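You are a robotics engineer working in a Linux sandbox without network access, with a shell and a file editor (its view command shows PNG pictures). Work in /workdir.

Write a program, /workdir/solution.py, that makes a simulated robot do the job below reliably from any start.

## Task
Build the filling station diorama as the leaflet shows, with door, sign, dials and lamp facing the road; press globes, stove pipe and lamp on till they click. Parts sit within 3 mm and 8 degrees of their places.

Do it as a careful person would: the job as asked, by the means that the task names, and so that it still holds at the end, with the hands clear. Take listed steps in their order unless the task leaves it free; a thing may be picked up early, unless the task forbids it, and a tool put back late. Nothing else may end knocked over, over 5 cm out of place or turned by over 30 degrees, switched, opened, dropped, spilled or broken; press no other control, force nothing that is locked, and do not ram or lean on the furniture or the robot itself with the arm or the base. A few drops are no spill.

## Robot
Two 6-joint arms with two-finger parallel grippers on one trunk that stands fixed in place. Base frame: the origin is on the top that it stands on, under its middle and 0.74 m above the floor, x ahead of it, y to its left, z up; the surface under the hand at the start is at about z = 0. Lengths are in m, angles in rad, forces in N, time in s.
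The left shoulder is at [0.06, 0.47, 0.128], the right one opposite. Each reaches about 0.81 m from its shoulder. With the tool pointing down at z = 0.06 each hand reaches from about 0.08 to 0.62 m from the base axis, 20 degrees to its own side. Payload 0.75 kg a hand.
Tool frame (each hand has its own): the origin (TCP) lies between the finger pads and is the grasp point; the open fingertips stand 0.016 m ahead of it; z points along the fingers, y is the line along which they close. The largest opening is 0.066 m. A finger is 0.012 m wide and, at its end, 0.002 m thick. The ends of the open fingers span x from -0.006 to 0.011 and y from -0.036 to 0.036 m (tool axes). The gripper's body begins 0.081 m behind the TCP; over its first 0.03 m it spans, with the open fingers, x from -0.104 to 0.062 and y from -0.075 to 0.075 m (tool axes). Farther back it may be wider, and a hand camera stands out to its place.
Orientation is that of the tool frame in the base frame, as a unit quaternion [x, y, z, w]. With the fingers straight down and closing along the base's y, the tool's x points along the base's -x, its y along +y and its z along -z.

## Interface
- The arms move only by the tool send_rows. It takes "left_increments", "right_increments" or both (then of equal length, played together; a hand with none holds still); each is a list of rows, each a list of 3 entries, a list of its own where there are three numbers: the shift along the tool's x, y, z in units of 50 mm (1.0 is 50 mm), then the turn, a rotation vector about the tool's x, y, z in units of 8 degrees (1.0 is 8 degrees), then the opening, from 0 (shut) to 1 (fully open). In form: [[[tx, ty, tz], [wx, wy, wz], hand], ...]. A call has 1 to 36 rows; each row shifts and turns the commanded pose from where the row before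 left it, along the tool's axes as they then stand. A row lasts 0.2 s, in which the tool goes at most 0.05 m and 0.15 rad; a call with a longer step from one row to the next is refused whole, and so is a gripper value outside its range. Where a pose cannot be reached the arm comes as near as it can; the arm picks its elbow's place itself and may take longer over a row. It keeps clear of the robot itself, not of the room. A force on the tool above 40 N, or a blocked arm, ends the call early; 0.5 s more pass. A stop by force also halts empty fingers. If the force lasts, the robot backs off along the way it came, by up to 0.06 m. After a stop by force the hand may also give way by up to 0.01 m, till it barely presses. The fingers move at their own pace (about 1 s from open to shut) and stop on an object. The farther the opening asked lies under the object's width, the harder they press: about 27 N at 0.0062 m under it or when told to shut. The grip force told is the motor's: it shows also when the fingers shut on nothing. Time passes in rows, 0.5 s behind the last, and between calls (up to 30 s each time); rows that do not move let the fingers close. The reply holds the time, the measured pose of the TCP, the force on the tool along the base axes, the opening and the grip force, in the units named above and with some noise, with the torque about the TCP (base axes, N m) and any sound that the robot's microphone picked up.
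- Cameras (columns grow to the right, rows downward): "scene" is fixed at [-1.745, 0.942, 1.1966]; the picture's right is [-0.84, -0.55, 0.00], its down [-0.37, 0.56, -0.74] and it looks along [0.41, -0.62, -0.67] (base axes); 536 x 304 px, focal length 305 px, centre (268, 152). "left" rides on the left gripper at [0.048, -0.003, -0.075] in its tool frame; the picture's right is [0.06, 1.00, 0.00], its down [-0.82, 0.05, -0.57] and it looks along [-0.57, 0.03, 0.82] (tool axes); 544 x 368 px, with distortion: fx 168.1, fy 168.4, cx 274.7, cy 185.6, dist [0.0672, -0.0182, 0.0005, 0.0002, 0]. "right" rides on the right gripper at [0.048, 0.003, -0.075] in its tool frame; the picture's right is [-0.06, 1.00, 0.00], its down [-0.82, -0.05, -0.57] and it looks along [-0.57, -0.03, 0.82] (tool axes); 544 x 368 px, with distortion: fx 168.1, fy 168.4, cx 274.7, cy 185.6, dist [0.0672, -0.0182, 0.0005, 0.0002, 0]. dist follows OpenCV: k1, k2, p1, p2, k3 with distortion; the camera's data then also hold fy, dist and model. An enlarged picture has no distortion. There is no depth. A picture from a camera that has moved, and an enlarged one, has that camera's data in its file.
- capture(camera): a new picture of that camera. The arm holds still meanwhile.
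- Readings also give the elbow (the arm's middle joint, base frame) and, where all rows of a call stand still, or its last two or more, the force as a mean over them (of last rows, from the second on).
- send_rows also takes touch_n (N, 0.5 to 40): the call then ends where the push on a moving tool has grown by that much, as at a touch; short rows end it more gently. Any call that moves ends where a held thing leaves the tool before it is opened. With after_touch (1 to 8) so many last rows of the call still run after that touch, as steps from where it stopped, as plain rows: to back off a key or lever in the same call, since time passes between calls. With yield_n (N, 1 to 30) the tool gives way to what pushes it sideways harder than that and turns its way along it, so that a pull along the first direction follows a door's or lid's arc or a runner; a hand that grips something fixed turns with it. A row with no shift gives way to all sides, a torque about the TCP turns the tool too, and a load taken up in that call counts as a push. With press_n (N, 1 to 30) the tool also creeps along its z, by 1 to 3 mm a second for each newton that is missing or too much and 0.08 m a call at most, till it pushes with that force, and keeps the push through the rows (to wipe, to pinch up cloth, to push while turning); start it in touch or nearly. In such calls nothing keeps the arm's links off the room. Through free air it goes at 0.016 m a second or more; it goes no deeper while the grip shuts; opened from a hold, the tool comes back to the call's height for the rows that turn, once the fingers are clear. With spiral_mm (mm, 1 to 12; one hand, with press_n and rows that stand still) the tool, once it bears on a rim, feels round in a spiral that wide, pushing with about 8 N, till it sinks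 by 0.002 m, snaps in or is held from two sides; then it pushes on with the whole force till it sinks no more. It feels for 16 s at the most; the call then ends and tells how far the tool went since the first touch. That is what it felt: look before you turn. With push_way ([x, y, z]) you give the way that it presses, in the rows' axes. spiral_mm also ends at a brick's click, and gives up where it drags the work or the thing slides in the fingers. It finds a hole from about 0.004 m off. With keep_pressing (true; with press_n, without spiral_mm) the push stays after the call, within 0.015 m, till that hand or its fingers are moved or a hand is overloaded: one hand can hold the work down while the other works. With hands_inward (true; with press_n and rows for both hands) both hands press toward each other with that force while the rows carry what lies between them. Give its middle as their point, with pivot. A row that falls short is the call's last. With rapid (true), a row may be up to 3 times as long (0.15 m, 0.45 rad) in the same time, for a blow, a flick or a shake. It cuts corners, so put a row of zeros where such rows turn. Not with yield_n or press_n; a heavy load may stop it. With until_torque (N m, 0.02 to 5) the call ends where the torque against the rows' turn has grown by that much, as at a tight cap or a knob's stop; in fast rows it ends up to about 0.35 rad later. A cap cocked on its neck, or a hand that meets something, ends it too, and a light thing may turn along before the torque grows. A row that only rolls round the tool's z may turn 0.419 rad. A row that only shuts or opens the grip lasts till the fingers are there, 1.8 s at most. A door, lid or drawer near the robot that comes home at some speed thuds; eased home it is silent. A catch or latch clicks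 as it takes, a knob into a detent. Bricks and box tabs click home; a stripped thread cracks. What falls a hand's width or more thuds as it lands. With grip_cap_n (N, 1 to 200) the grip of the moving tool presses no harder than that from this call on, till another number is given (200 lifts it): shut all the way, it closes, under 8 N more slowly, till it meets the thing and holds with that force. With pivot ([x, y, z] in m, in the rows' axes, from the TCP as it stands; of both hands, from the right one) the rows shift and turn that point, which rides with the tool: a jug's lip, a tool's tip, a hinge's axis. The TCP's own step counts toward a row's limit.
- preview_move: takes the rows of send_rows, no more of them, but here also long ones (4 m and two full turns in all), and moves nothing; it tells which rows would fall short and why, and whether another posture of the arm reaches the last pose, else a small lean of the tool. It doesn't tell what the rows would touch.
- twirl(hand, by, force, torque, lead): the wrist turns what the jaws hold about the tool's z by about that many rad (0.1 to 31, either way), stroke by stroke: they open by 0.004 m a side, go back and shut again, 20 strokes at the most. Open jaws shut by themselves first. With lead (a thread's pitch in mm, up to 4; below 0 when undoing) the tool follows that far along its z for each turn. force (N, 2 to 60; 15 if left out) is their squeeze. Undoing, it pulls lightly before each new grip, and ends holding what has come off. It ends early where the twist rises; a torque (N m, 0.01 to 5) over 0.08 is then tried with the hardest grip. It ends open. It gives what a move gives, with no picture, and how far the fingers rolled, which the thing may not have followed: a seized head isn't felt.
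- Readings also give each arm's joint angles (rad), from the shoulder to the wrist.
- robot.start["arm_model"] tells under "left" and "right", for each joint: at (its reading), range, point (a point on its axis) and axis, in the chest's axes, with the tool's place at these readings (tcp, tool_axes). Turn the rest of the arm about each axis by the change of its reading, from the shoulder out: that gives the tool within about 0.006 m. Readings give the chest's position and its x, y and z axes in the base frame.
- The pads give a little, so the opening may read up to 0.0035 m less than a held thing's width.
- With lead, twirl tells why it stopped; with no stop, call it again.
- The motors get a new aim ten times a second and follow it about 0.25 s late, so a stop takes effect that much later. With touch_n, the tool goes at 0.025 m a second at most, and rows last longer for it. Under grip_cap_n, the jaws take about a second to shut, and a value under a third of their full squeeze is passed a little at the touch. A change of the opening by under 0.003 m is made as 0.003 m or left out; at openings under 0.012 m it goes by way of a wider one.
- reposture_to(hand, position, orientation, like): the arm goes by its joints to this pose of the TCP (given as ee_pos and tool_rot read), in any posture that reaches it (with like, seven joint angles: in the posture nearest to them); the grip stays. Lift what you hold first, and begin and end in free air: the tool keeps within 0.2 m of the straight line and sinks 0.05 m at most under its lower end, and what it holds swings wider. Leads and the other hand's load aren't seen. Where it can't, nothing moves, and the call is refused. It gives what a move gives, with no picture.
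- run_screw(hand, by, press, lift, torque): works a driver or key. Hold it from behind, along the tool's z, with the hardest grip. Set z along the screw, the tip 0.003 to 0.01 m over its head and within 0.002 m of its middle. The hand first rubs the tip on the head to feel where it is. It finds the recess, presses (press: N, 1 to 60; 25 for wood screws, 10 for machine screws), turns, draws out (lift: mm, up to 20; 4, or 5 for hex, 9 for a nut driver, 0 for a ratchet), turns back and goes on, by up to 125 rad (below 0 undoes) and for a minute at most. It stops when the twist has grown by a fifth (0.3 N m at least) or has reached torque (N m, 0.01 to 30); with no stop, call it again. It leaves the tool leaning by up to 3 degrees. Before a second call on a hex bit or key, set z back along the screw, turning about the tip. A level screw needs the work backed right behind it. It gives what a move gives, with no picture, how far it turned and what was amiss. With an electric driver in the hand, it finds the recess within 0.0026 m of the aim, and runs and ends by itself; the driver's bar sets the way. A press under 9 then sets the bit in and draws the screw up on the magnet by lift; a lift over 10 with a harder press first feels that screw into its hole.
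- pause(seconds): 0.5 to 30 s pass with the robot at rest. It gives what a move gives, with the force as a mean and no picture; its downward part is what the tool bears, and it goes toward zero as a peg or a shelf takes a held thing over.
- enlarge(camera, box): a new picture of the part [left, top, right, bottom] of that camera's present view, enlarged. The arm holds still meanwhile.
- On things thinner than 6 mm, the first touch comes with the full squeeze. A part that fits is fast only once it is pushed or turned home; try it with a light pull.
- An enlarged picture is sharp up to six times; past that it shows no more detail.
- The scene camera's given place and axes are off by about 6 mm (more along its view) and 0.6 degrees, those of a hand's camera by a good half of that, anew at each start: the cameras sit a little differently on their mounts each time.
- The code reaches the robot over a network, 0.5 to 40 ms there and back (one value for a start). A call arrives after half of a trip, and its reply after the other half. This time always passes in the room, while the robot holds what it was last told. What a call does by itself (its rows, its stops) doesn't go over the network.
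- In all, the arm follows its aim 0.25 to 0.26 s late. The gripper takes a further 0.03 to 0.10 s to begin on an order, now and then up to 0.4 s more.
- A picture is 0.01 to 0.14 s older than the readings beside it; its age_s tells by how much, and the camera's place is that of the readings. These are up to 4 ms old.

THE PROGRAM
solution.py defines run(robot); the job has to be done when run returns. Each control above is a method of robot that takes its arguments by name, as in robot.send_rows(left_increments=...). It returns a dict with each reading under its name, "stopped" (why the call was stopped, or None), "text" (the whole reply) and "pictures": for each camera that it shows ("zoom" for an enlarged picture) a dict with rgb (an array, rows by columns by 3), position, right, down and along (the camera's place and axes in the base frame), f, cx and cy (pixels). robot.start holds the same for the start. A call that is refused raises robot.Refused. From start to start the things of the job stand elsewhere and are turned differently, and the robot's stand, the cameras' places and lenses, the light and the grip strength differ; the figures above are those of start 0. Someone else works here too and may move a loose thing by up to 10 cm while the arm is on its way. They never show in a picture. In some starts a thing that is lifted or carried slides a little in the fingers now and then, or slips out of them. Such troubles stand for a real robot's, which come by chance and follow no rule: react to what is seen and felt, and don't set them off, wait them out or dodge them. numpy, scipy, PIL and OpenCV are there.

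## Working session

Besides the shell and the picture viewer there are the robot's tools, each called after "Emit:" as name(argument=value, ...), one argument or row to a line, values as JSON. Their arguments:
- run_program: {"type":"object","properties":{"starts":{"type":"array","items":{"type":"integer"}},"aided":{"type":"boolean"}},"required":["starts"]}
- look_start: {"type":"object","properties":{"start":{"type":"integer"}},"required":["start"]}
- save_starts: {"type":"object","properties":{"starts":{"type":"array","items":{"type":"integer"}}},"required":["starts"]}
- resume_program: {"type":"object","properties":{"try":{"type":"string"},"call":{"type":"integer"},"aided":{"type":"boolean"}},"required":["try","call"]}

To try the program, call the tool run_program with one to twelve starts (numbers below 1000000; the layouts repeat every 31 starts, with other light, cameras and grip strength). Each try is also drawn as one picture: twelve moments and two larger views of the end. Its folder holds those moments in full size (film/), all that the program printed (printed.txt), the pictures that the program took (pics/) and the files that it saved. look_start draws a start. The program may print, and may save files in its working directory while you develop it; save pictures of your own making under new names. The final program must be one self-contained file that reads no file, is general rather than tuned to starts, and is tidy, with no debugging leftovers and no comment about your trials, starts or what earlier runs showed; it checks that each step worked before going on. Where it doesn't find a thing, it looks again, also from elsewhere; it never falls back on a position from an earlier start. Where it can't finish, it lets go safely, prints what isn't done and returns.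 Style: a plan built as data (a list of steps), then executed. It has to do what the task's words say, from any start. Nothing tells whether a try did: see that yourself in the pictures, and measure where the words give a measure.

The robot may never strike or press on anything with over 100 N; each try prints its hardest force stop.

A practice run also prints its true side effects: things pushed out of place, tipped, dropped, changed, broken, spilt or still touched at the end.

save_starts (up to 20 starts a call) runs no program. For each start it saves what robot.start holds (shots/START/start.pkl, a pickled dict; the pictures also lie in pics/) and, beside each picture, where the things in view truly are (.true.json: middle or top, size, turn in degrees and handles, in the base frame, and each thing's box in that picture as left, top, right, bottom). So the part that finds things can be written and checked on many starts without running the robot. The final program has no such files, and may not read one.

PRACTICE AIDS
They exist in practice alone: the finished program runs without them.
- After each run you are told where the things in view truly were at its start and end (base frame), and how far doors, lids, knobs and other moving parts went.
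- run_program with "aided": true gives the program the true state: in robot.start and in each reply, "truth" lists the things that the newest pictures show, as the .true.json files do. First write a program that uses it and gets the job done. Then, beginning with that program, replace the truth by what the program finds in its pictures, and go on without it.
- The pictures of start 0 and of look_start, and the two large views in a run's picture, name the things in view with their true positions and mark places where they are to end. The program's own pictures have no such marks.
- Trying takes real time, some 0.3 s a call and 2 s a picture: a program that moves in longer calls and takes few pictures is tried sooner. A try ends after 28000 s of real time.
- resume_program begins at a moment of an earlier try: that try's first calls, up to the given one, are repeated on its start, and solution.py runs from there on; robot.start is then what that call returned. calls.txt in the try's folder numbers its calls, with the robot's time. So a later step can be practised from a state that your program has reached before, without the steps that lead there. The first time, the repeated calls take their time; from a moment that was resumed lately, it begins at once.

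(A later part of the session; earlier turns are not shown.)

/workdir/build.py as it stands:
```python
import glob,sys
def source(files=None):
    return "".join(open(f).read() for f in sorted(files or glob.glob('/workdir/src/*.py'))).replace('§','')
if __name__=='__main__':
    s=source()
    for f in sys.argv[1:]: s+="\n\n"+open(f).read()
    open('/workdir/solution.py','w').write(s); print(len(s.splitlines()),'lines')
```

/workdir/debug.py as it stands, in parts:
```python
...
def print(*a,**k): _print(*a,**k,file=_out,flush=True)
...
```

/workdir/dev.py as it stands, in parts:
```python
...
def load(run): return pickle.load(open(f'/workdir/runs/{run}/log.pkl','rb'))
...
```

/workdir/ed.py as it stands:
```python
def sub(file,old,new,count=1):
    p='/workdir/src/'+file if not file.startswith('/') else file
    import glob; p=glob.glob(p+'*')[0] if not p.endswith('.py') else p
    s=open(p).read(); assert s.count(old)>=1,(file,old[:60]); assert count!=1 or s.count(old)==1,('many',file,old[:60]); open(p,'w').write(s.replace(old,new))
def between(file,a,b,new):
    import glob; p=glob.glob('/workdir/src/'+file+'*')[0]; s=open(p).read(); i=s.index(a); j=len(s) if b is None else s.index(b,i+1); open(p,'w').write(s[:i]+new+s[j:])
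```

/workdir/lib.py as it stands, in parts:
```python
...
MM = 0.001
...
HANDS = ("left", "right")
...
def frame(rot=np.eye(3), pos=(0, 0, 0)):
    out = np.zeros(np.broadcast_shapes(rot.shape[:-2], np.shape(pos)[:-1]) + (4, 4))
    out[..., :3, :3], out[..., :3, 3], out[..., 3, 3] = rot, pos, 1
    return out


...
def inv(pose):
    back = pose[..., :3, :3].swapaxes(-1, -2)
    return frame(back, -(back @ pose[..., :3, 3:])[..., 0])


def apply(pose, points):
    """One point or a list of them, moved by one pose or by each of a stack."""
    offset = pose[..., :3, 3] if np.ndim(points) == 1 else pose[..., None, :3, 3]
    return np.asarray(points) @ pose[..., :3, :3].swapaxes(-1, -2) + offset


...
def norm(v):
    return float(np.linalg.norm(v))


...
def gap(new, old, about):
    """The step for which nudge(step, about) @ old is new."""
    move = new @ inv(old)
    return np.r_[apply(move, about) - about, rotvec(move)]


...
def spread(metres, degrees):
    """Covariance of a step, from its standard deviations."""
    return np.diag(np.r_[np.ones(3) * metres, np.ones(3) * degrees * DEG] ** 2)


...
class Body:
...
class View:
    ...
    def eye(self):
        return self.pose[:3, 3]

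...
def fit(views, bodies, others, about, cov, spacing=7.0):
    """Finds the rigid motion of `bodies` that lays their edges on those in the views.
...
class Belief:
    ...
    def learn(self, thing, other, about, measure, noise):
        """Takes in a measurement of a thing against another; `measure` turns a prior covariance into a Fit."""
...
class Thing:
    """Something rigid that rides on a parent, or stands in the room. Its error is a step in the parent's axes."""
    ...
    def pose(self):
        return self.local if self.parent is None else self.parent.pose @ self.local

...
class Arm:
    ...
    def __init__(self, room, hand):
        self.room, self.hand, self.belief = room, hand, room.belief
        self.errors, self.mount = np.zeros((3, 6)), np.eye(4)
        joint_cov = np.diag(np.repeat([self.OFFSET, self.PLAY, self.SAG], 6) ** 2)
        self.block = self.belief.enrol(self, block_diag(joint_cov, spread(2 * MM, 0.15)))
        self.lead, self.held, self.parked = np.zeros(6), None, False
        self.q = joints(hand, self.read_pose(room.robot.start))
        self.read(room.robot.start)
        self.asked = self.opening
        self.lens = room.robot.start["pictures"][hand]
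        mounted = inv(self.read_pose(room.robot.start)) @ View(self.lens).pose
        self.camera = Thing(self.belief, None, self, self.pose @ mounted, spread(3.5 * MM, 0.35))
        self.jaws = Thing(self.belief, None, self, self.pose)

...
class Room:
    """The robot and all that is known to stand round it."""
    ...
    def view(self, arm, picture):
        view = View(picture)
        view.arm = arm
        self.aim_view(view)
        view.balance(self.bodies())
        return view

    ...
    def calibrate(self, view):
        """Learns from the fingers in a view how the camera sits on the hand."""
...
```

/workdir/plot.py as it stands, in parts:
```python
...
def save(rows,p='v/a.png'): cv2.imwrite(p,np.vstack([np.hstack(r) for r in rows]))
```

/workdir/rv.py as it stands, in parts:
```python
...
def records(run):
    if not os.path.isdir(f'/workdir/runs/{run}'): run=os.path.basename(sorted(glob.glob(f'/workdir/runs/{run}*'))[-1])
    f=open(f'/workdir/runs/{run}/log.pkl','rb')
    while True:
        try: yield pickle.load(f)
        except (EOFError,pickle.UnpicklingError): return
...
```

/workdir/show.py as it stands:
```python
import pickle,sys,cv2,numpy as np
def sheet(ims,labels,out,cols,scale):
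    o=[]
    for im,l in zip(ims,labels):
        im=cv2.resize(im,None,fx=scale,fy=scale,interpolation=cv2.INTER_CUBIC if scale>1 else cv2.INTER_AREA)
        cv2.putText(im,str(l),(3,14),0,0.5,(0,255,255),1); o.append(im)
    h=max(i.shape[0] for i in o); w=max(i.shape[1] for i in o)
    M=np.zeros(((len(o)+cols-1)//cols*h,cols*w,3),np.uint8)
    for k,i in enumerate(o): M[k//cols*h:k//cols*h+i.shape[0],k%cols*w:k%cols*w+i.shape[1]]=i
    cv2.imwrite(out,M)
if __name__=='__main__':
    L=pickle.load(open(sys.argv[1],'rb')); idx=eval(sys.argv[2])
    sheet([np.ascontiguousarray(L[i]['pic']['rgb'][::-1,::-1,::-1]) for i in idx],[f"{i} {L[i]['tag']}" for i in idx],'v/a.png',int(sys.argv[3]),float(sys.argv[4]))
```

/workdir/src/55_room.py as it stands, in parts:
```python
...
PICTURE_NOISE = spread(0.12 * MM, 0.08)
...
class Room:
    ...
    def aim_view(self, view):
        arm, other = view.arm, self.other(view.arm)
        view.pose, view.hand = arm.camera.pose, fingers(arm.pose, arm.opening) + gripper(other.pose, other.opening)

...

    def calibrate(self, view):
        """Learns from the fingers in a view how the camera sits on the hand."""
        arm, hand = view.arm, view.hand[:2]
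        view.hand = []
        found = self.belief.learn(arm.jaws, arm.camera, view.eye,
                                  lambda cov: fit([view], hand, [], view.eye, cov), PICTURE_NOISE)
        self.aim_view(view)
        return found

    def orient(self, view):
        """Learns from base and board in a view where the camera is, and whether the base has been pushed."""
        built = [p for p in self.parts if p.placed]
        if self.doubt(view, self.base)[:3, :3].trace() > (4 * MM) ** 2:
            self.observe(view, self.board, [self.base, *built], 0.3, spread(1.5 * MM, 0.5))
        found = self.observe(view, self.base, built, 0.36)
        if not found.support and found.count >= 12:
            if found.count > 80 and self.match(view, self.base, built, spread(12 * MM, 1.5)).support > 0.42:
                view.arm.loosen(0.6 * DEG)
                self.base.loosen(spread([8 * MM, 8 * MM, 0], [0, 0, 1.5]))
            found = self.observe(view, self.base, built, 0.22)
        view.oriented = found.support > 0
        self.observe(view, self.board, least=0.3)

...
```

```bash
cd /workdir && cat src/30_vision.py; cat rp.py; cat rv.py; cat t71.py; cat debug.py; cat x4.py
```

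```text
# ---------------------------------------------------------------- pictures and edge fitting

class View:
    """One picture as a pinhole camera sees it; `pose` is the camera's place in the room."""
    BORDER = 3

    def __init__(self, picture):
        rgb = picture["rgb"]
        self.size = np.array(rgb.shape[1::-1])
        self.f = float(picture["f"])
        self.centre = np.array([picture["cx"], picture["cy"]]) - 0.5
        if "dist" in picture:
            given = np.array([[self.f, 0, self.centre[0]], [0, picture["fy"], self.centre[1]], [0, 0, 1]])
            self.f *= 1.065
            plain = np.array([[self.f, 0, self.centre[0]], [0, self.f, self.centre[1]], [0, 0, 1]])
            maps = cv2.initUndistortRectifyMap(given, np.array(picture["dist"], float), None, plain,
                                               tuple(int(n) for n in self.size), cv2.CV_32FC1)
            rgb = cv2.remap(rgb, *maps, cv2.INTER_CUBIC, borderMode=cv2.BORDER_REPLICATE)
        self.soft = cv2.GaussianBlur(rgb.astype(np.float32), (0, 0), 0.7)
        axes = np.stack([picture[k] for k in ("right", "down", "along")], 1)
        self.pose = frame(Rotation.from_matrix(axes).as_matrix(), picture["position"])
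        self.gain = np.ones(3, np.float32)
        self.arm, self.hand, self.oriented = None, [], False

    @property
    def eye(self):
        return self.pose[:3, 3]

    def project(self, points):
        local = (points - self.eye) @ self.pose[:3, :3]
        depth = np.maximum(local[..., 2:], 1e-4)
        return self.centre + self.f * local[..., :2] / depth, depth[..., 0]

    def rays(self, pixels):
        return unit(np.c_[(pixels - self.centre) / self.f, np.ones(len(pixels))]) @ self.pose[:3, :3].T

    def inside(self, pixels, margin=0):
        edge = self.BORDER + margin
        return np.all((pixels > edge) & (pixels < self.size - 1 - edge), -1)

    def colours(self, pixels):
        grid = np.asarray(pixels, np.float32).reshape(len(pixels), -1, 2)
        got = [cv2.remap(self.soft, grid[k:k + 30000], None, cv2.INTER_LINEAR, borderMode=cv2.BORDER_REPLICATE)
               for k in range(0, len(grid), 30000)]
        return np.minimum(np.concatenate(got).reshape(*pixels.shape[:-1], 3) * self.gain, 255 * self.gain.min())

    def grid(self, step):
        u, v = np.meshgrid(*(np.arange(self.BORDER, n - self.BORDER, step, dtype=float) for n in self.size))
        return np.c_[u.ravel(), v.ravel()]

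    def balance(self, bodies):
        """Sets exposure and white balance by the large level surfaces in view."""
        pixels = self.grid(14)
        _, paint, normal, _ = cast(bodies + self.hand, self.eye, self.rays(pixels))
        colours = self.soft[pixels[:, 1].astype(int), pixels[:, 0].astype(int)]
        use = np.isin(paint, GROUND_PAINTS) & (normal[:, 2] > 0.9) & (colours.max(1) < 250)
        if use.sum() > 15:
            ratio = np.log(PAINT_RGB[paint[use]] / (colours[use] + 1))
            level = ratio.mean(1, keepdims=True)
            self.gain = np.exp(np.percentile(level, 40) + np.median(ratio - level, 0)).astype(np.float32)


@dataclass
class Outline:
    """Points on a body's visible edges, with the picture's normal and the paint on either side."""
    points: np.ndarray
    normals: np.ndarray
    paints: np.ndarray
    weights: np.ndarray
    edge: np.ndarray
    part: np.ndarray


def outline(view, body, others, spacing):
    model, to_camera = body.model, inv(view.pose) @ body.pose
    sight = apply(inv(body.pose), view.eye) - model.edges[:, 0]
    facing = np.einsum("eij,ej->ei", model.edges[:, 2:], sight) > model.fillet[:, None]
    rim = facing[:, 0] ^ facing[:, 1]
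    grazing = model.flat & (np.sum(model.edges[:, 2] * unit(sight), 1) < 0.17)
    edge = np.flatnonzero(rim | (facing[:, 0] & model.sharp & ~grazing))
    a, b = apply(to_camera, model.edges[edge, 0]), apply(to_camera, model.edges[edge, 1])
    low, high = -view.centre / view.f, (view.size - view.centre) / view.f
    walls = np.array([[1, 0, -low[0]], [-1, 0, high[0]], [0, 1, -low[1]], [0, -1, high[1]], [0, 0, 1]])
    at_a, at_b = (p @ walls.T - [0, 0, 0, 0, 0.02] for p in (a, b))
    cut = at_a / (at_a - at_b + 1e-15)
    t0, t1 = np.where(at_a < 0, cut, 0).max(1), np.where(at_b < 0, cut, 1).min(1)
    keep = (t1 > t0) & ~np.any((at_a < 0) & (at_b < 0), 1)
    edge, t0, t1, a, b = edge[keep], t0[keep], t1[keep], a[keep], b[keep]
    a, b = a + t0[:, None] * (b - a), a + t1[:, None] * (b - a)
    along = view.f * (b[:, :2] / b[:, 2:] - a[:, :2] / a[:, 2:])
    length = np.linalg.norm(along, axis=1)
    count = np.floor(np.minimum(length / spacing, 3 * np.sqrt(length / spacing)) + (edge * 0.618) % 1).astype(int)
    k = np.repeat(np.arange(len(edge)), count)
    s = (np.arange(len(k)) - np.repeat(np.cumsum(count) - count, count) + 0.5) / count[k]
    s = s * a[k, 2] / (s * a[k, 2] + (1 - s) * b[k, 2])
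    part, edge = t0[k] + s * (t1 - t0)[k], edge[k]
    first, last, side, other = np.moveaxis(model.edges[edge], 1, 0)
    outward = unit(np.cross(last - first, sight[edge]))
    outward *= np.sign(np.sum(outward * (side + other), 1, keepdims=True))
    outward = np.where(rim[edge, None], outward, unit(side + other))
    points = first + part[:, None] * (last - first) + model.fillet[edge, None] * outward
    normals = unit(along[k, ::-1] * [1, -1])
    world = apply(body.pose, points)
    pixels, depth = view.project(world)
    aside = (1.8 + 0.12 * model.fillet[edge] * view.f / depth)[:, None] * normals
    probes = np.concatenate([pixels - aside, pixels + aside, pixels])
    dist, paint, normal, owner = (x.reshape(3, len(k), *x.shape[1:])
                                  for x in cast([body] + others + view.hand, view.eye, view.rays(probes)))
    reach = np.linalg.norm(world - view.eye, axis=1)
    hidden = (dist[2] < reach - 0.5 * MM - 2 * model.fillet[edge]) | np.any(owner[:2] > len(others), 0)
    alike = paint[0] == paint[1]
    seam = alike & (np.sum(normal[0] * normal[1], 1) > 0.85) & (np.abs(dist[0] - dist[1]) < 4 * MM)
    keep = ~hidden & ~seam & np.any(owner[:2] == 0, 0) & view.inside(pixels)
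    weights = np.where(alike, 0.4, 1.0) * np.where(rim[edge] | model.flat[edge], 1.0, 0.6)
    weights *= PAINT_TRUST[paint[:2]].min(0)
    keep &= weights > 0
    return Outline(points[keep], normals[keep], paint[:2].T[keep], weights[keep], edge[keep], part[keep])


def probe(view, pixels, line, reach):
    """Looks along each normal for edges between the expected paints: their offsets, merits and bare strengths."""
    steps = np.arange(-reach - 5, reach + 6)
    tangents = line.normals[:, ::-1] * [1, -1]
    spots = pixels[:, None] + steps[:, None] * line.normals[:, None]
    colours = sum(view.colours(spots + d * tangents[:, None]) for d in (-1.3, 0.0, 1.3)) / 3
    tones = tone(colours)
    root = np.power(colours + 6, 0.8)
    slope = np.linalg.norm(root[:, 2:] - root[:, :-2], axis=2)
    left, mid, right = slope[:, 3:-5], slope[:, 4:-4], slope[:, 5:-3]
    offsets = steps[5:-5] + np.clip(0.5 * (left - right) / np.minimum(left + right - 2 * mid, -1e-6), -0.5, 0.5)
    near = (tones[:, 2:-8] + tones[:, 3:-7]) / 2, (tones[:, 7:-3] + tones[:, 8:-2]) / 2
    far = tones[:, :-10], tones[:, 10:]
    paints = line.paints.T[..., None]
    dimmer = np.min([np.where(paints[k] < 0, 9, PAINT_TONE[paints[k], 0] - near[k][..., 0]) for k in (0, 1)], 0)
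    shadow = np.clip(dimmer - 0.3, 0, 0.7)[..., None] * np.float32(X)
    suits = [np.maximum(likeness(near[k] + shadow, paints[k]), 0.6 * likeness(far[k] + shadow, paints[k]))
             for k in (0, 1)]
    contrast = (near[1] - near[0]) ** 2 @ np.float32([3, 1, 1])
    peak = (mid >= left) & (mid > right) & view.inside(spots[:, 5:-5])
    strength = peak * mid ** 2 / (mid ** 2 + 2.2 ** 2) * contrast / (contrast + 0.07 ** 2)
    merit = strength * (0.12 + 0.88 * suits[0]) * (0.12 + 0.88 * suits[1])
    best = np.argsort(-merit, axis=1)[:, :4]
    return [np.take_along_axis(x, best, 1) for x in (offsets, merit, strength)]


def leverage(view, body, line, pivot):
    """An outline's pixels, how far they shift for a step of the body about a point, and their noise."""
    world = apply(body.pose, line.points)
    pixels, depth = view.project(world)
    pull = np.c_[line.normals * view.f, -np.sum(line.normals * (pixels - view.centre), 1)]
    pull = (pull / depth[:, None]) @ view.pose[:3, :3].T
    return pixels, np.c_[pull, np.cross(world - pivot, pull)], np.hypot(0.6, 0.12 * MM * view.f / depth)


@dataclass
class Fit:
    move: np.ndarray
    cov: np.ndarray
    support: float = 0.0
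    shape: float = 0.0
    count: int = 0


def fit(views, bodies, others, about, cov, spacing=7.0):
    """Finds the rigid motion of `bodies` that lays their edges on those in the views.

    The motion is expected to be small, with covariance `cov` about the point `about`.
    `others` only hide things and give the background. `support` tells how much of the outline
    was found in the end between the right colours, `shape` how much between any."""
    prior, move, doubt = np.linalg.inv(cov), np.eye(4), cov
    for stage in range(5):
        moved = [Body(b.model, move @ b.pose) for b in bodies]
        pivot = apply(move, about)
        rows = []
        for view, body in product(views, moved):
            line = outline(view, body, [b for b in moved if b is not body] + others, spacing)
            if not len(line.points):
                continue
            pixels, jac, floor = leverage(view, body, line, pivot)
            loose = np.minimum(np.sqrt(np.sum((jac @ doubt) * jac, 1)), 25.0)
            reach = int(np.percentile(loose, 85) * 2.5 + 4)
            rows.append((jac, *probe(view, pixels, line, reach), line.weights, floor, loose))
        if not rows:
            return Fit(move, cov)
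        jac, offsets, merit, strength, weights, floor, loose = (np.concatenate(x) for x in zip(*rows))
        away = gap(move, np.eye(4), about)
        step = np.zeros(6)
        if stage == 0:
            step, loose = vote(jac, offsets, merit, weights, floor, away, cov)
        for share in (1.0, 0.7, 0.5, 0.3, 0.15, 0.0) if stage < 3 else (0.3, 0.0, 0.0):
            sigma = np.hypot(floor, share * loose)[:, None]
            miss = offsets - (jac @ step)[:, None]
            belief = merit * np.exp(-0.5 * (miss / (1.4 * sigma)) ** 2)
            belief /= belief.sum(1, keepdims=True) + 0.12
            trust = belief.sum(1) * weights / (4 * sigma[:, 0] ** 2)
            aim = np.sum(belief * offsets, 1) / (belief.sum(1) + 1e-9)
            posterior = np.linalg.inv(prior + (jac.T * trust) @ jac)
            step = posterior @ (jac.T @ (trust * aim) - prior @ away)
        move = nudge(step, pivot) @ move
        doubt = 9 * posterior + 0.1 * np.outer(step, step)
        if stage and np.percentile(np.abs(jac @ step) / floor, 90) < 0.4:
            break
    support, shape = (np.max(x * np.exp(-0.5 * (miss / (2 * sigma)) ** 2), 1) @ weights / weights.sum()
                      for x in (merit, strength))
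    return Fit(move, posterior, support, shape, len(weights))


def vote(jac, offsets, merit, weights, floor, away, cov):
    """Random search for the step that most edge points agree on, and how loosely it is known."""
    rng = np.random.default_rng(0)
    some = rng.permutation(len(jac))[:260]
    root, prior = np.linalg.cholesky(cov), np.linalg.inv(cov)
    loose = np.sqrt(np.sum((jac @ cov) * jac, 1))
    steps, scale = np.array([np.zeros(6), -away]), 1.0
    for scale in (1.2, 0.5, 0.22, 0.1):
        tries = np.concatenate([steps, np.repeat(steps, 480 // len(steps), 0)
                                + scale * rng.normal(size=(480 // len(steps) * len(steps), 6)) @ root.T])
        sigma = np.hypot(floor, 0.3 * scale * loose)[some, None]
        miss = (offsets[some] - (tries @ jac[some].T)[..., None]).astype(np.float32)
        agree = np.max(merit[some] / (1 + (miss / sigma) ** 2), 2) @ weights[some] / weights[some].sum()
        agree -= 0.004 * np.sum(((tries + away) @ prior) * (tries + away), 1)
        steps = tries[np.argsort(-agree)[:12]]
    return steps[0], 0.12 * loose
"replay helpers"
from rv import *
class Replay:
    class Refused(Exception): pass
    def __init__(s,run):
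        R=list(records(run)); s.start=R[0][2]; s.calls=[r for r in R if r[1]=='call']; s.n=0
    def __getattr__(s,name):
        if name.startswith('__'): raise AttributeError(name)
        def call(**kw):
            while s.calls[s.n][2]!=name: s.n+=1
            s.n+=1; return s.calls[s.n-1][4]
        return call
TN={'front':'shop front','back':'brick back wall','side':'brick side wall','sign':'garage sign','fence':'picket fence','roof':'flat roof','island':'pump island','red pump':'red petrol pump','yellow pump':'yellow petrol pump','drum':'oil drum','pipe':'stove pipe','lamp':'street lamp','globe':'pump globe','counter':'shop counter'}
def true_board(st):
    b=[t for t in truth(st%31) if t['name']=='brick back wall'][0]['centre']
    return shift(b[0]-.112,b[1]-.32,.009)@turn(Z,-np.pi/2)
def scanned(run):
    r=Replay(run); room=Room(r); V=dict(start=set_out(room),wide=[],zoom=[],park=[])
    for c in r.calls:
        if c[2]=='send_rows': room.call('send_rows')
        else:
            arm=room.arms[c[3]['camera']]; v=room.view(arm,list(c[4]['pictures'].values())[0]); room.orient(v); v.n=c[0]
            V['park' if c[0]>27 else 'wide' if c[2]=='capture' else 'zoom'].append(v)
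    room.robot=None
    return room,V
RUNS=['010_start0']+[f'011_start{k}' for k in (1,2,4,9,14,21,25,30)]
if __name__=='__main__':
    for run in RUNS:
        room,V=scanned(run); pickle.dump((room,V),open(f'v/{run}.pkl','wb'))
        print(run,(gap(room.base.pose,room.board.pose@shift(y=.01),room.base.middle)[[0,1,5]]*[1000,1000,57.3]).round(1))
"rv.py run 'calls' cols scale [nodraw]: pictures of a try with the believed outlines"
from dev import *
def records(run):
    if not os.path.isdir(f'/workdir/runs/{run}'): run=os.path.basename(sorted(glob.glob(f'/workdir/runs/{run}*'))[-1])
    f=open(f'/workdir/runs/{run}/log.pkl','rb')
    while True:
        try: yield pickle.load(f)
        except (EOFError,pickle.UnpicklingError): return
def model_of(name):
    if name=='board': return board_model()
    if name=='base': return base_model()
    return KINDS[name.rstrip(' 12')].model if name.rstrip(' 12') in KINDS else None
def views(run,want=None):
    pics={};out={}
    for r in records(run):
        n=r[0]
        if want is not None and n not in want: continue
        if r[1]=='call' and r[4].get('pictures') and r[2] in('capture','enlarge'): pics[n]=list(r[4]['pictures'].values())[0]
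        if r[1]=='view' and r[2] in pics:
            v=View(pics[r[2]]); v.pose=r[4]; v.hand=fingers(r[5],r[6]); v.gain=r[7]; v.things=r[8]; v.n=r[2]; v.side=r[3]; v.tool=r[5]; out[r[2]]=v
    for n in pics:
        if n not in out: out[n]=View(pics[n]); out[n].things={}; out[n].n=n; out[n].side='?'
    return dict(sorted(out.items()))
if __name__=='__main__':
    want=set(eval(sys.argv[2])); V=views(sys.argv[1],want); sc=float(sys.argv[4]); ims=[]
    for v in V.values():
        B=[Body(model_of(k),p) for k,p in v.things.items() if model_of(k)] if len(sys.argv)<6 else []
        ims.append(draw(v,B,[TABLE],sc,6))
    sheet(ims,[f'{v.n} {v.side}' for v in V.values()],'v/a.png',int(sys.argv[3]),1)
"replay from checkpoint; show regain decisions"
import sys,os,pickle,build,types
run,ck,last=sys.argv[1].replace('_','_start'),int(sys.argv[2]),int(sys.argv[3])
os.makedirs('/tmp/rp',exist_ok=True); os.chdir('/tmp/rp'); open('dbg.txt','w').close()
G={'__name__':'x'}; exec(compile(build.source()+'\n'+open('/workdir/debug.py').read(),'sol','exec'),G); globals().update({k:v for k,v in G.items() if k not in('print','run','__name__')})
def records():
    f=open(f'/workdir/runs/{run}/log.pkl','rb')
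    while True:
        try: yield pickle.load(f)
        except EOFError: return
calls={r[0]:r for r in records() if r[1]=='call' and ck-30<=r[0]<=last+1}
class Stop(BaseException): pass
class Rep:
    class Refused(Exception): pass
    def __init__(s):
        s.n=ck; s.last={}
        for k in range(ck-30,ck+1):
            if k in calls: s.last.update(calls[k][4])
        s.start=dict(s.last)
    def note(s,*a): pass
    def __getattr__(s,name):
        if name.startswith('__'): raise AttributeError(name)
        def call(**kw):
            s.n+=1
            if s.n>last: raise Stop
            if calls[s.n][2]!=name: print('diverged',s.n,name,calls[s.n][2]); raise Stop
            s.last={**s.last,**calls[s.n][4]}; return calls[s.n][4]
        return call
room=load_state(Rep(),f'/workdir/runs/{run}/ck/{ck}.pkl')
old=Room.match
def match(room,view,thing,riders,cov,start=np.zeros(6)):
    f=old(room,view,thing,riders,cov,start)
    if isinstance(thing,Part) and room.robot.n>=int(sys.argv[4]): print(room.robot.n,sys._getframe(1).f_code.co_name,'sup %.2f sh %.2f n %d'%(f.support,f.shape,f.count),(gap(f.move,np.eye(4),thing.middle)*U6).round(1),'sd',(np.sqrt(np.diag(cov))*U6).round(1))
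    return f
Room.match=match
try: install(room,[p for p in room.parts if not p.placed][0])
except Stop: pass
import pickle as _pickle, time as _time, os as _os, sys as _sys, io as _io
np.set_printoptions(precision=2,suppress=True,linewidth=200)
U6=np.r_[[1000]*3,[180/np.pi]*3]
_print=print; _out=open('dbg.txt','a')
def print(*a,**k): _print(*a,**k,file=_out,flush=True)
class Recorder:
    def __init__(s,robot,n=0):
        s.r,s.start,s.Refused,s.n=robot,robot.start,robot.Refused,n; s.f=open('log.pkl','wb'); s.spent={}; s.last=robot.start
        s.note('start',dict(robot.start))
    def note(s,*a): _pickle.dump((s.n,)+a,s.f); s.f.flush()
    def __getattr__(s,name):
        if name.startswith('__'): raise AttributeError(name)
        def call(**kw):
            t=_time.time(); s.n+=1
            reply=getattr(s.r,name)(**kw); e=s.spent.setdefault(name,[0,0]); e[0]+=1; e[1]+=_time.time()-t
            s.note('call',name,kw,dict(reply)); s.last={**s.last,**reply}
            if reply.get('stopped'): print('   STOPPED',s.n,name,reply['stopped'])
            if name=='send_rows' and any(w in reply['text'] for w in('ound','click','thud','hear')): print('   SOUND',s.n,reply.get('heard'))
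            return reply
        return call
def _wrap(cls,name):
    def deco(f):
        old=getattr(cls,name); setattr(cls,name,lambda *a,**k:f(old,*a,**k)); return f
    return deco
def _name(room,t): return 'base' if t is room.base else 'board' if t is room.board else getattr(t,'name','?')
VERBOSE=[1]
@_wrap(Room,'observe')
def _(old,room,view,thing,*a,**k):
    f=old(room,view,thing,*a,**k); about=view.arm.pose[:3,3] if thing in(room.base,room.board) else thing.middle
    if not hasattr(view,'n'): view.n=room.robot.n
    if VERBOSE[0]: print('    obs',view.n,view.arm.hand[0],'f%d'%view.f,_name(room,thing),'sup %.2f sh %.2f n %d'%(f.support,f.shape,f.count),'step',(gap(f.move,np.eye(4),about)*U6).round(1))
    room.robot.note('view',view.n,view.arm.hand,view.pose,view.arm.pose,view.arm.opening,view.gain,{'board':room.board.pose,'base':room.base.pose,**{p.name:p.pose for p in room.parts if p.found}},_name(room,thing),f.support)
    return f
def _t(room): return '%d t%.0f'%(room.robot.n,room.robot.last['time'])
def _desc(T): return 'tilt %2.0f az %4.0f cam %s'%(np.degrees(np.arccos(-T[2,2])),np.degrees(np.arctan2(T[1,2],T[0,2])),'up' if T[2,0]>0 else 'lo')
def _wrapf(name):
    def deco(f):
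        old=globals()[name]; globals()[name]=lambda *a,**k:f(old,*a,**k); return f
    return deco
@_wrapf('plan_move')
def _(old,room,part,*a,**k):
    m=old(room,part,*a,**k); g=grasps_of(part.kind)
    print('  plan',_t(room),part.name,m.arm.hand,'%.1f'%m.cost,_desc(part.pose@m.grasp),'>',_desc(m.goal@m.grasp),'final' if m.final else 'station',(apply(m.grasp,g.contacts[m.number])*1e3).round(),'w%.0f d%.0f'%(g.widths[m.number]*1e3,g.contacts[m.number][2]*1e3),'SKEW' if norm(m.skew-np.eye(4))>1e-9 else ''); return m
@_wrapf('search')
def _(old,kind,*a,**k):
    F=old(kind,*a,**k)
    print('  search',_cur[0],' | '.join(f'{(apply(f.pose,kind.model.middle)*1e3).round()} up{f.pose[2,2]:.1f} e{f.edges:.2f} c{f.colour:.2f}' for f in F)); return F
_cur=['']; _ex=[]
@_wrapf('setting')
def _(old,room,part): _cur[0]='%d %s'%(room.robot.n,part.name); return old(room,part)
@_wrapf('examine')
def _(old,kind,pose,clues,*a,**k):
    f=old(kind,pose,clues,*a,**k)
    if _sys._getframe(2).f_code.co_name in('confirm','<listcomp>'): _ex.append('%.2f/%.2f/%.2f'%(f.edges,f.colour,f.shape))
    return f
@_wrapf('confirm')
def _(old,room,part,views):
    _ex.clear(); p=part.pose
    try: r=old(room,part,views); return r
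    finally: print('  confirm',_t(room),part.name,' '.join(_ex),'moved',(gap(part.pose,p,part.middle)*U6).round(1))
@_wrapf('find_roll')
def _(old,room,part,view):
    p=part.pose; old(room,part,view); a=np.degrees(rotvec(inv(p)@part.pose)[2])
    if a: print('  ROLL',_t(room),'%.0f'%a)
@_wrapf('clear_grips')
def _(old,room,part):
    r=old(room,part)
    if not r or (r[0]-part.grip)[2,3]>0: print('  clear_grips',_t(room),'%.1f'%((r[0]-part.grip)[2,3]*1e3) if r else 'NONE')
    return r
@_wrap(Room,'regain')
def _(old,room,view,thing,*a,**k):
    p=thing.pose; f=old(room,view,thing,*a,**k); print('  regain',_t(room),_name(room,thing),'sup %.2f sh %.2f n %d'%(f.support,f.shape,f.count),'moved',(gap(thing.pose,p,thing.middle)*U6).round(1)); return f
@_wrap(Part,'weigh')
def _(old,p,e):
    r=old(p,e)
    if e: print('  weigh',p.name,'%.2f -> %.2f'%(e,p.odds),'REVERSED' if r else '')
    return r
@_wrap(Room,'stand_by')
def _(old,room,arm,t,d):
    old(room,arm,t,d); w=arm.pose[:3,3]-t.middle; print('  stand_by',_t(room),arm.hand,'az %.0f out %.0f up %.0f'%(np.degrees(np.arctan2(w[1],w[0])),norm(w[:2])*1e3,w[2]*1e3))
@_wrapf('seek')
def _(old,room,part,*a): old(room,part,*a); print('  seek',_t(room),part.name,'%.2f'%part.merit,(part.middle*1e3).round())
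@_wrap(Arm,'loosen')
def _(old,arm,*a): print('  LOOSEN',_t(arm.room),arm.hand); old(arm,*a)
@_wrapf('install')
def _(old,room,part):
    print('STEP',_t(room),'cpu %.0f'%_time.process_time(),part.name); save_state(room); old(room,part)
    if not part.placed: print('FAILED',part.name)
@_wrap(Arm,'grip')
def _(old,arm,w,**k):
    p=arm.pose; r=old(arm,w,**k); print('  grip',_t(arm.room),'%.1f -> %.1f'%(w*1e3,arm.opening*1e3),'F',arm.room.robot.last[arm.hand+'_grasp_force'],'moved',(gap(inv(p)@arm.pose,np.eye(4),np.zeros(3))*U6).round(1)); return r
@_wrap(Arm,'bear')
def _(old,arm,f,*a,**k):
    p=arm.pose; r=old(arm,f,*a,**k); print('  bear',_t(arm.room),f.round(),'read',arm.force,'moved',(gap(arm.pose,p,p[:3,3])*U6).round(1)); return r
@_wrap(Arm,'follow')
def _(old,arm,path,**k):
    r=old(arm,path,**k)
    if VERBOSE[0] and len(path)<12:
        e=arm.place_at(path[-1]); p=arm.place_at(arm.q); print('    mv',_t(arm.room),len(path),'off',(gap(p,e,e[:3,3])*U6).round(1),'F',arm.force)
    return r
for _n in ('peck','slide_home','faces_right','watch','press','check'):
    def _f(old,job,*a,_n=_n,**k):
      r='X'
      try: r=old(job,*a,**k); return r
      finally:
        jac,cov=job.room.belief.relative(job.part,job.part.host,job.part.pose[:3,3])
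        print('  '+_n,_t(job.room),r,'offset',(job.offset*U6).round(1),'sd',(np.sqrt(np.diag(cov))*U6).round(2) if _n=='watch' else '')
    _wrap(Insertion,_n)(_f)
def _things(room): return [room.board,room.base]+[t for a in room.arms.values() for t in (a.camera,a.jaws)]+room.parts
def save_state(room):
    T=_things(room); S=dict(cov=room.belief.cov,local=[t.local for t in T],
      parts=[(p.name,p.found,p.placed,T.index(p.parent) if p.parent in T else None,p.rack and p.rack.pose) for p in room.parts],odds=[p.odds for p in room.parts],
      arms=[{k:getattr(a,k) for k in('errors','mount','lead','parked','asked','q','lens')} for a in room.arms.values()])
    _os.makedirs('ck',exist_ok=True); _pickle.dump(S,open(f'ck/{room.robot.n}.pkl','wb'))
def load_state(robot,path):
    S=_pickle.load(open(path,'rb')); robot.start=dict(robot.start,pictures={h:a['lens'] for h,a in zip(HANDS,S['arms'])}); room=Room(robot)
    for s in PLAN: room.parts.append(Part(room,s))
    T=_things(room); by={r[0]:r for r in S['parts']}
    for p in room.parts: p.merit=1.; _,p.found,p.placed,k,r=by[p.name]; p.parent=None if k is None else T[k]; p.rack=None if r is None else Body(p.kind.rack,r)
    for p,o in zip(room.parts,S.get('odds',[])): p.odds=o
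    for t,l in zip(T,S['local']): t.local=l
    room.base.parent=room.board; room.belief.cov=S['cov']
    for a,d in zip(room.arms.values(),S['arms']): a.__dict__.update(d); a.read(robot.start)
    room.bounds=[Body(keep_out_model(),room.board.pose),Body(trunk_model(),np.eye(4))]
    return room
def run(robot):
    import traceback
    robot=Recorder(robot); room=Room(robot); VERBOSE[0]=0
    for s in PLAN: room.parts.append(Part(room,s))
    try:
        take_stock(room,set_out(room)); VERBOSE[0]=1
        for part in room.parts:
            if part.host is room.base or part.host.placed: install(room,part)
            if not part.placed: stand_clear(room)
    except Exception: print(traceback.format_exc())
    stand_clear(room); print('END',_t(room),'cpu %.0f'%_time.process_time(),robot.spent)
    _print('missing',[p.name for p in room.parts if not p.placed])
```

```bash
cd /workdir && cat > t76.py <<'E'
"camera.local through the checkpoints of a run, against the nominal mount"
from rv import *
U6=np.r_[[1000]*3,[180/np.pi]*3]
run=sys.argv[1].replace('_','_start')
start=next(records(run))[2]
class R:
    pass
r=R(); r.start=start
room=Room(r)
nom={h:a.camera.local.copy() for h,a in room.arms.items()}
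def show(tag,locals_):
    print(tag,*[(gap(inv(nom[h])@l,np.eye(4),np.zeros(3))*U6).round(2) for h,l in zip(HANDS,locals_)])
views=[room.view(a,a.lens) for a in room.arms.values()]
for v in views:
    f=room.calibrate(v); print(v.arm.hand,'sup %.2f sh %.2f n %d'%(f.support,f.shape,f.count))
show('cal',[a.camera.local for a in room.arms.values()])
for f in sorted(glob.glob(f'runs/{run}/ck/*.pkl'),key=lambda s:int(os.path.basename(s)[:-4])):
    S=pickle.load(open(f,'rb')); show(os.path.basename(f),[S['local'][2],S['local'][4]])
E
python t76.py 035_126; cat dev.py | head -40
```

```text
left sup 0.49 sh 0.93 n 87
right sup 0.40 sh 0.72 n 105
cal [-2.27  1.87 -4.5  -0.03 -0.06  0.2 ] [ 0.97 -5.58 -0.85 -0.02 -0.35  0.64]
37.pkl [-2.66  1.4  -4.17 -0.37  0.21  0.23] [ 2.45 -4.92 -2.13  0.25 -1.38  0.39]
128.pkl [-2.37  1.53 -4.68 -0.26 -0.    0.16] [ 1.83 -5.02 -2.34  0.18 -0.96  0.49]
164.pkl [-2.16  1.49 -4.62 -0.27 -0.1   0.14] [ 1.71 -5.04 -2.76  0.07 -0.91  0.49]
201.pkl [-2.16  1.5  -4.64 -0.24 -0.12  0.14] [ 1.16 -4.71 -3.78  0.12 -0.69  0.45]
242.pkl [-2.12  1.51 -4.63 -0.25 -0.13  0.14] [ 1.49 -4.71 -4.82 -0.2  -0.98  0.35]
282.pkl [-2.13  1.84 -5.01 -0.16 -0.12  0.15] [ 1.23 -4.74 -5.08 -0.3  -0.85  0.36]
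330.pkl [-2.08  1.74 -5.11 -0.23 -0.14  0.14] [-0.17 -4.7  -5.49 -0.44 -0.58  0.08]
365.pkl [-2.07  1.86 -5.01 -0.15 -0.14  0.14] [-0.86 -4.33 -5.69 -0.2  -0.41 -0.05]
397.pkl [-2.04  1.87 -4.89 -0.13 -0.16  0.14] [-0.83 -4.29 -5.82 -0.17 -0.42 -0.06]
431.pkl [-2.01  1.82 -4.85 -0.14 -0.18  0.13] [-1.31 -4.09 -6.42 -0.13 -0.37 -0.15]
475.pkl [-2.04  1.87 -5.03 -0.15 -0.16  0.14] [-1.67 -4.33 -6.87 -0.29 -0.26 -0.18]
511.pkl [-2.14  1.85 -4.91 -0.13 -0.12  0.15] [-1.9  -4.01 -7.37 -0.16 -0.23 -0.18]
540.pkl [-2.14  1.77 -4.89 -0.18 -0.12  0.15] [-2.04 -3.97 -7.24 -0.11 -0.17 -0.15]
570.pkl [-2.14  1.82 -4.99 -0.17 -0.11  0.15] [-2.07 -4.05 -7.36 -0.15 -0.19 -0.15]
680.pkl [-2.09  1.82 -5.   -0.17 -0.13  0.15] [-2.11 -4.   -7.34 -0.09 -0.23 -0.17]
715.pkl [-2.07  1.84 -5.01 -0.16 -0.14  0.15] [-2.21 -3.95 -7.51 -0.08 -0.19 -0.18]
import re,sys,types,pickle,time,json,glob,os
import numpy as np,cv2
np.set_printoptions(precision=4,suppress=True,linewidth=200)
import build
open('/workdir/lib.py','w').write(build.source())
import lib
from lib import *
from show import sheet
def load(run): return pickle.load(open(f'/workdir/runs/{run}/log.pkl','rb'))
def draw(view,bodies,others=(),scale=2,spacing=3,col=(0,255,0),im=None,flip=True):
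    if im is None: im=cv2.resize(view.soft.astype(np.uint8)[...,::-1],None,fx=scale,fy=scale,interpolation=cv2.INTER_CUBIC)
    for b in bodies:
        l=outline(view,b,[o for o in list(bodies)+list(others) if o is not b],spacing)
        if not len(l.points): continue
        p,_=view.project(apply(b.pose,l.points))
        for u,v in (p+.5)*scale-.5: cv2.circle(im,(int(round(u*16)),int(round(v*16))),10,col,-1,cv2.LINE_AA,4)
    return np.ascontiguousarray(im[::-1,::-1]) if flip else im
def ortho(view,pose,xr,yr,res=4,grid=10):
    "picture of the plane z=0 of pose; x right, y up; mm"
    xs=np.arange(xr[0],xr[1],1/res); ys=np.arange(yr[1],yr[0],-1/res)
    P=np.stack([*np.meshgrid(xs,ys),np.zeros((len(ys),len(xs)))],-1)*MM
    p,d=view.project(apply(pose,P))
    im=cv2.remap(view.soft.astype(np.uint8)[...,::-1].copy(),p.astype(np.float32),None,cv2.INTER_CUBIC)
    im=np.clip(im*view.gain[::-1],0,255).astype(np.uint8)
    o=im.copy()
    for x in range(int(np.ceil(xr[0]/grid))*grid,xr[1],grid):
        u=int(round((x-xr[0])*res)); cv2.line(o,(u,0),(u,o.shape[0]),(0,255,255),1); cv2.putText(im,str(x),(u+1,o.shape[0]-3),0,0.35,(255,255,255),1)
    for y in range(int(np.ceil(yr[0]/grid))*grid,yr[1],grid):
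        v=int(round((yr[1]-y)*res)); cv2.line(o,(0,v),(o.shape[1],v),(0,255,255),1); cv2.putText(im,str(y),(1,v-2),0,0.35,(255,255,255),1)
    return cv2.addWeighted(im,.8,o,.2,0)
def localise(views,bodies,others,cov,**kw):
    f=fit(views,bodies,others,views[0].eye.copy(),cov,**kw)
    for v in views: v.pose=inv(f.move)@v.pose
    return f
MIR=np.diag([1.,-1,1,1])
def tp(o,h): return frame(Rotation.from_quat(o[h+'_tool_rot']).as_matrix(),o[h+'_ee_pos'])
_F=finger_model()
def calib(pics,o,h):
    vs=[View(p) for p in pics]; T=tp(o,h); g=o[h+'_finger_gap']
    for v in vs: v.pose=inv(T)@v.pose
```

```bash
cd /workdir && cp -r src src_ctx12 && cat ed.py && python - <<'E'
from ed import *
between('55','    def calibrate(self, view):','    def orient(self, view):','''    def calibrate(self, view):
        """Learns from the fingers in a view how the camera sits on the hand; it is least sure along its view."""
        arm, hand = view.arm, view.hand[:2]
        view.hand = []

        def match(depth, cov):
            moved = frame(np.eye(3), depth * view.pose[:3, 2])
            found = fit([view], [Body(b.model, moved @ b.pose) for b in hand], [], apply(moved, view.eye), cov)
            return replace(found, move=found.move @ moved)

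        def measure(cov):
            finds = [match(depth * MM, cov) for depth in (0, -5, 5, -10, 10)]
            return max(finds, key=lambda found: found.shape + found.support / 2 + 0.03 * (found is finds[0]))

        found = self.belief.learn(arm.jaws, arm.camera, view.eye, measure, PICTURE_NOISE)
        self.aim_view(view)
        return found

''')
sub('50','''        self.camera = Thing(self.belief, None, self, self.pose @ mounted, spread(3.5 * MM, 0.35))
''','''        along = np.r_[4 * MM * mounted[:3, 2], 0, 0, 0]
        self.camera = Thing(self.belief, None, self, self.pose @ mounted, spread(3 * MM, 0.3) + np.outer(along, along))
''')
E
sed -n 145,172p src/55_room.py
cat > t77.py <<'E'
"start calibration over all logged starts, against where the camera had settled by the end of the try"
from rv import *
U6=np.r_[[1000]*3,[180/np.pi]*3]
seen=set(); rows=[]
class R: pass
for d in sorted(glob.glob('/workdir/runs/0[23]*_start*'),reverse=True):
    st=int(d.split('start')[1])
    if st in seen or not os.path.exists(d+'/log.pkl'): continue
    start=next(records(os.path.basename(d)))[2]
    if start.get('time',1)>0.01: continue
    seen.add(st)
    r=R(); r.start=start; room=Room(r)
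    nom={h:a.camera.local.copy() for h,a in room.arms.items()}
    cks=sorted(glob.glob(d+'/ck/*.pkl'),key=lambda s:int(os.path.basename(s)[:-4]))
    S=pickle.load(open(cks[-1],'rb')) if cks else None
    for k,(h,a) in enumerate(room.arms.items()):
        f=room.calibrate(room.view(a,a.lens))
        c=gap(inv(nom[h])@a.camera.local,np.eye(4),np.zeros(3))*U6
        e=gap(inv(nom[h])@S['local'][2+2*k],np.eye(4),np.zeros(3))*U6 if S and len(cks)>10 else np.full(6,np.nan)
        rows.append(np.r_[st,k,f.support,f.shape,f.count,c,e])
rows=np.array(rows); np.save(sys.argv[1],rows)
dif=rows[:,5:11]-rows[:,11:17]
print(len(rows),'shape min',np.sort(rows[:,3])[:8].round(2),'rms dif',np.sqrt(np.nanmean(dif**2,0)).round(2),'mean',np.nanmean(dif,0).round(2))
for r in rows[np.argsort(-np.nan_to_num(np.linalg.norm(dif[:,:3],axis=1)))[:6]]: print(r.round(2))
E
python t77.py v/cal_new.npy
```

```text
def sub(file,old,new,count=1):
    p='/workdir/src/'+file if not file.startswith('/') else file
    import glob; p=glob.glob(p+'*')[0] if not p.endswith('.py') else p
    s=open(p).read(); assert s.count(old)>=1,(file,old[:60]); assert count!=1 or s.count(old)==1,('many',file,old[:60]); open(p,'w').write(s.replace(old,new))
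def between(file,a,b,new):
    import glob; p=glob.glob('/workdir/src/'+file+'*')[0]; s=open(p).read(); i=s.index(a); j=len(s) if b is None else s.index(b,i+1); open(p,'w').write(s[:i]+new+s[j:])
                thing.put(thing.parent, far.move @ thing.pose, jolt / 9 + axes.T @ known @ axes)
        return self.observe(view, thing)

    def calibrate(self, view):
        """Learns from the fingers in a view how the camera sits on the hand; it is least sure along its view."""
        arm, hand = view.arm, view.hand[:2]
        view.hand = []

        def match(depth, cov):
            moved = frame(np.eye(3), depth * view.pose[:3, 2])
            found = fit([view], [Body(b.model, moved @ b.pose) for b in hand], [], apply(moved, view.eye), cov)
            return replace(found, move=found.move @ moved)

        def measure(cov):
            finds = [match(depth * MM, cov) for depth in (0, -5, 5, -10, 10)]
            return max(finds, key=lambda found: found.shape + found.support / 2 + 0.03 * (found is finds[0]))

        found = self.belief.learn(arm.jaws, arm.camera, view.eye, measure, PICTURE_NOISE)
        self.aim_view(view)
        return found

    def orient(self, view):
        """Learns from base and board in a view where the camera is, and whether the base has been pushed."""
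        built = [p for p in self.parts if p.placed]
        if self.doubt(view, self.base)[:3, :3].trace() > (4 * MM) ** 2:
            self.observe(view, self.board, [self.base, *built], 0.3, spread(1.5 * MM, 0.5))
        found = self.observe(view, self.base, built, 0.36)
        if not found.support and found.count >= 12:
150 shape min [0.88 0.89 0.89 0.89 0.89 0.89 0.89 0.89] rms dif [0.27 0.34 0.61 0.2  0.16 0.06] mean [ 0.01  0.1   0.31  0.12 -0.01 -0.02]
[126.     1.     0.52   0.92  88.    -2.6   -2.47 -11.28   0.01  -0.09  -0.21  -2.21  -3.95  -7.51  -0.08  -0.19  -0.18]
[34.    0.    0.45  0.91 84.    0.86  3.24 -7.64 -0.11  0.02  0.15  0.87  1.22 -4.9  -0.57 -0.13  0.28]
[ 76.     1.     0.48   0.92 102.    -0.71  -2.55   2.29   0.22  -0.03  -0.4   -0.94  -1.84   0.97   0.25   0.05  -0.42]
[117.     0.     0.38   0.93  91.    -1.91   0.58  -2.91   0.05  -0.08   0.04  -1.2    0.87  -3.89  -0.03  -0.53  -0.02]
[117.     1.     0.51   0.91  96.     1.63  -0.07   1.16   0.07  -0.13  -0.19   2.12   0.09   0.19  -0.01  -0.47  -0.27]
[11.    1.    0.43  0.89 97.    1.34 -1.26 -0.54  0.18 -0.04  0.21  1.05 -0.92 -1.51  0.2   0.17  0.31]
```

```bash
cd /workdir && python build.py debug.py x4.py && wc -l solution.py && df -h /workdir | tail -1 && du -sh runs
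```

```text
2805 lines
2805 solution.py
/dev/vda        252G   31G   52G  38% /
28G	runs
```

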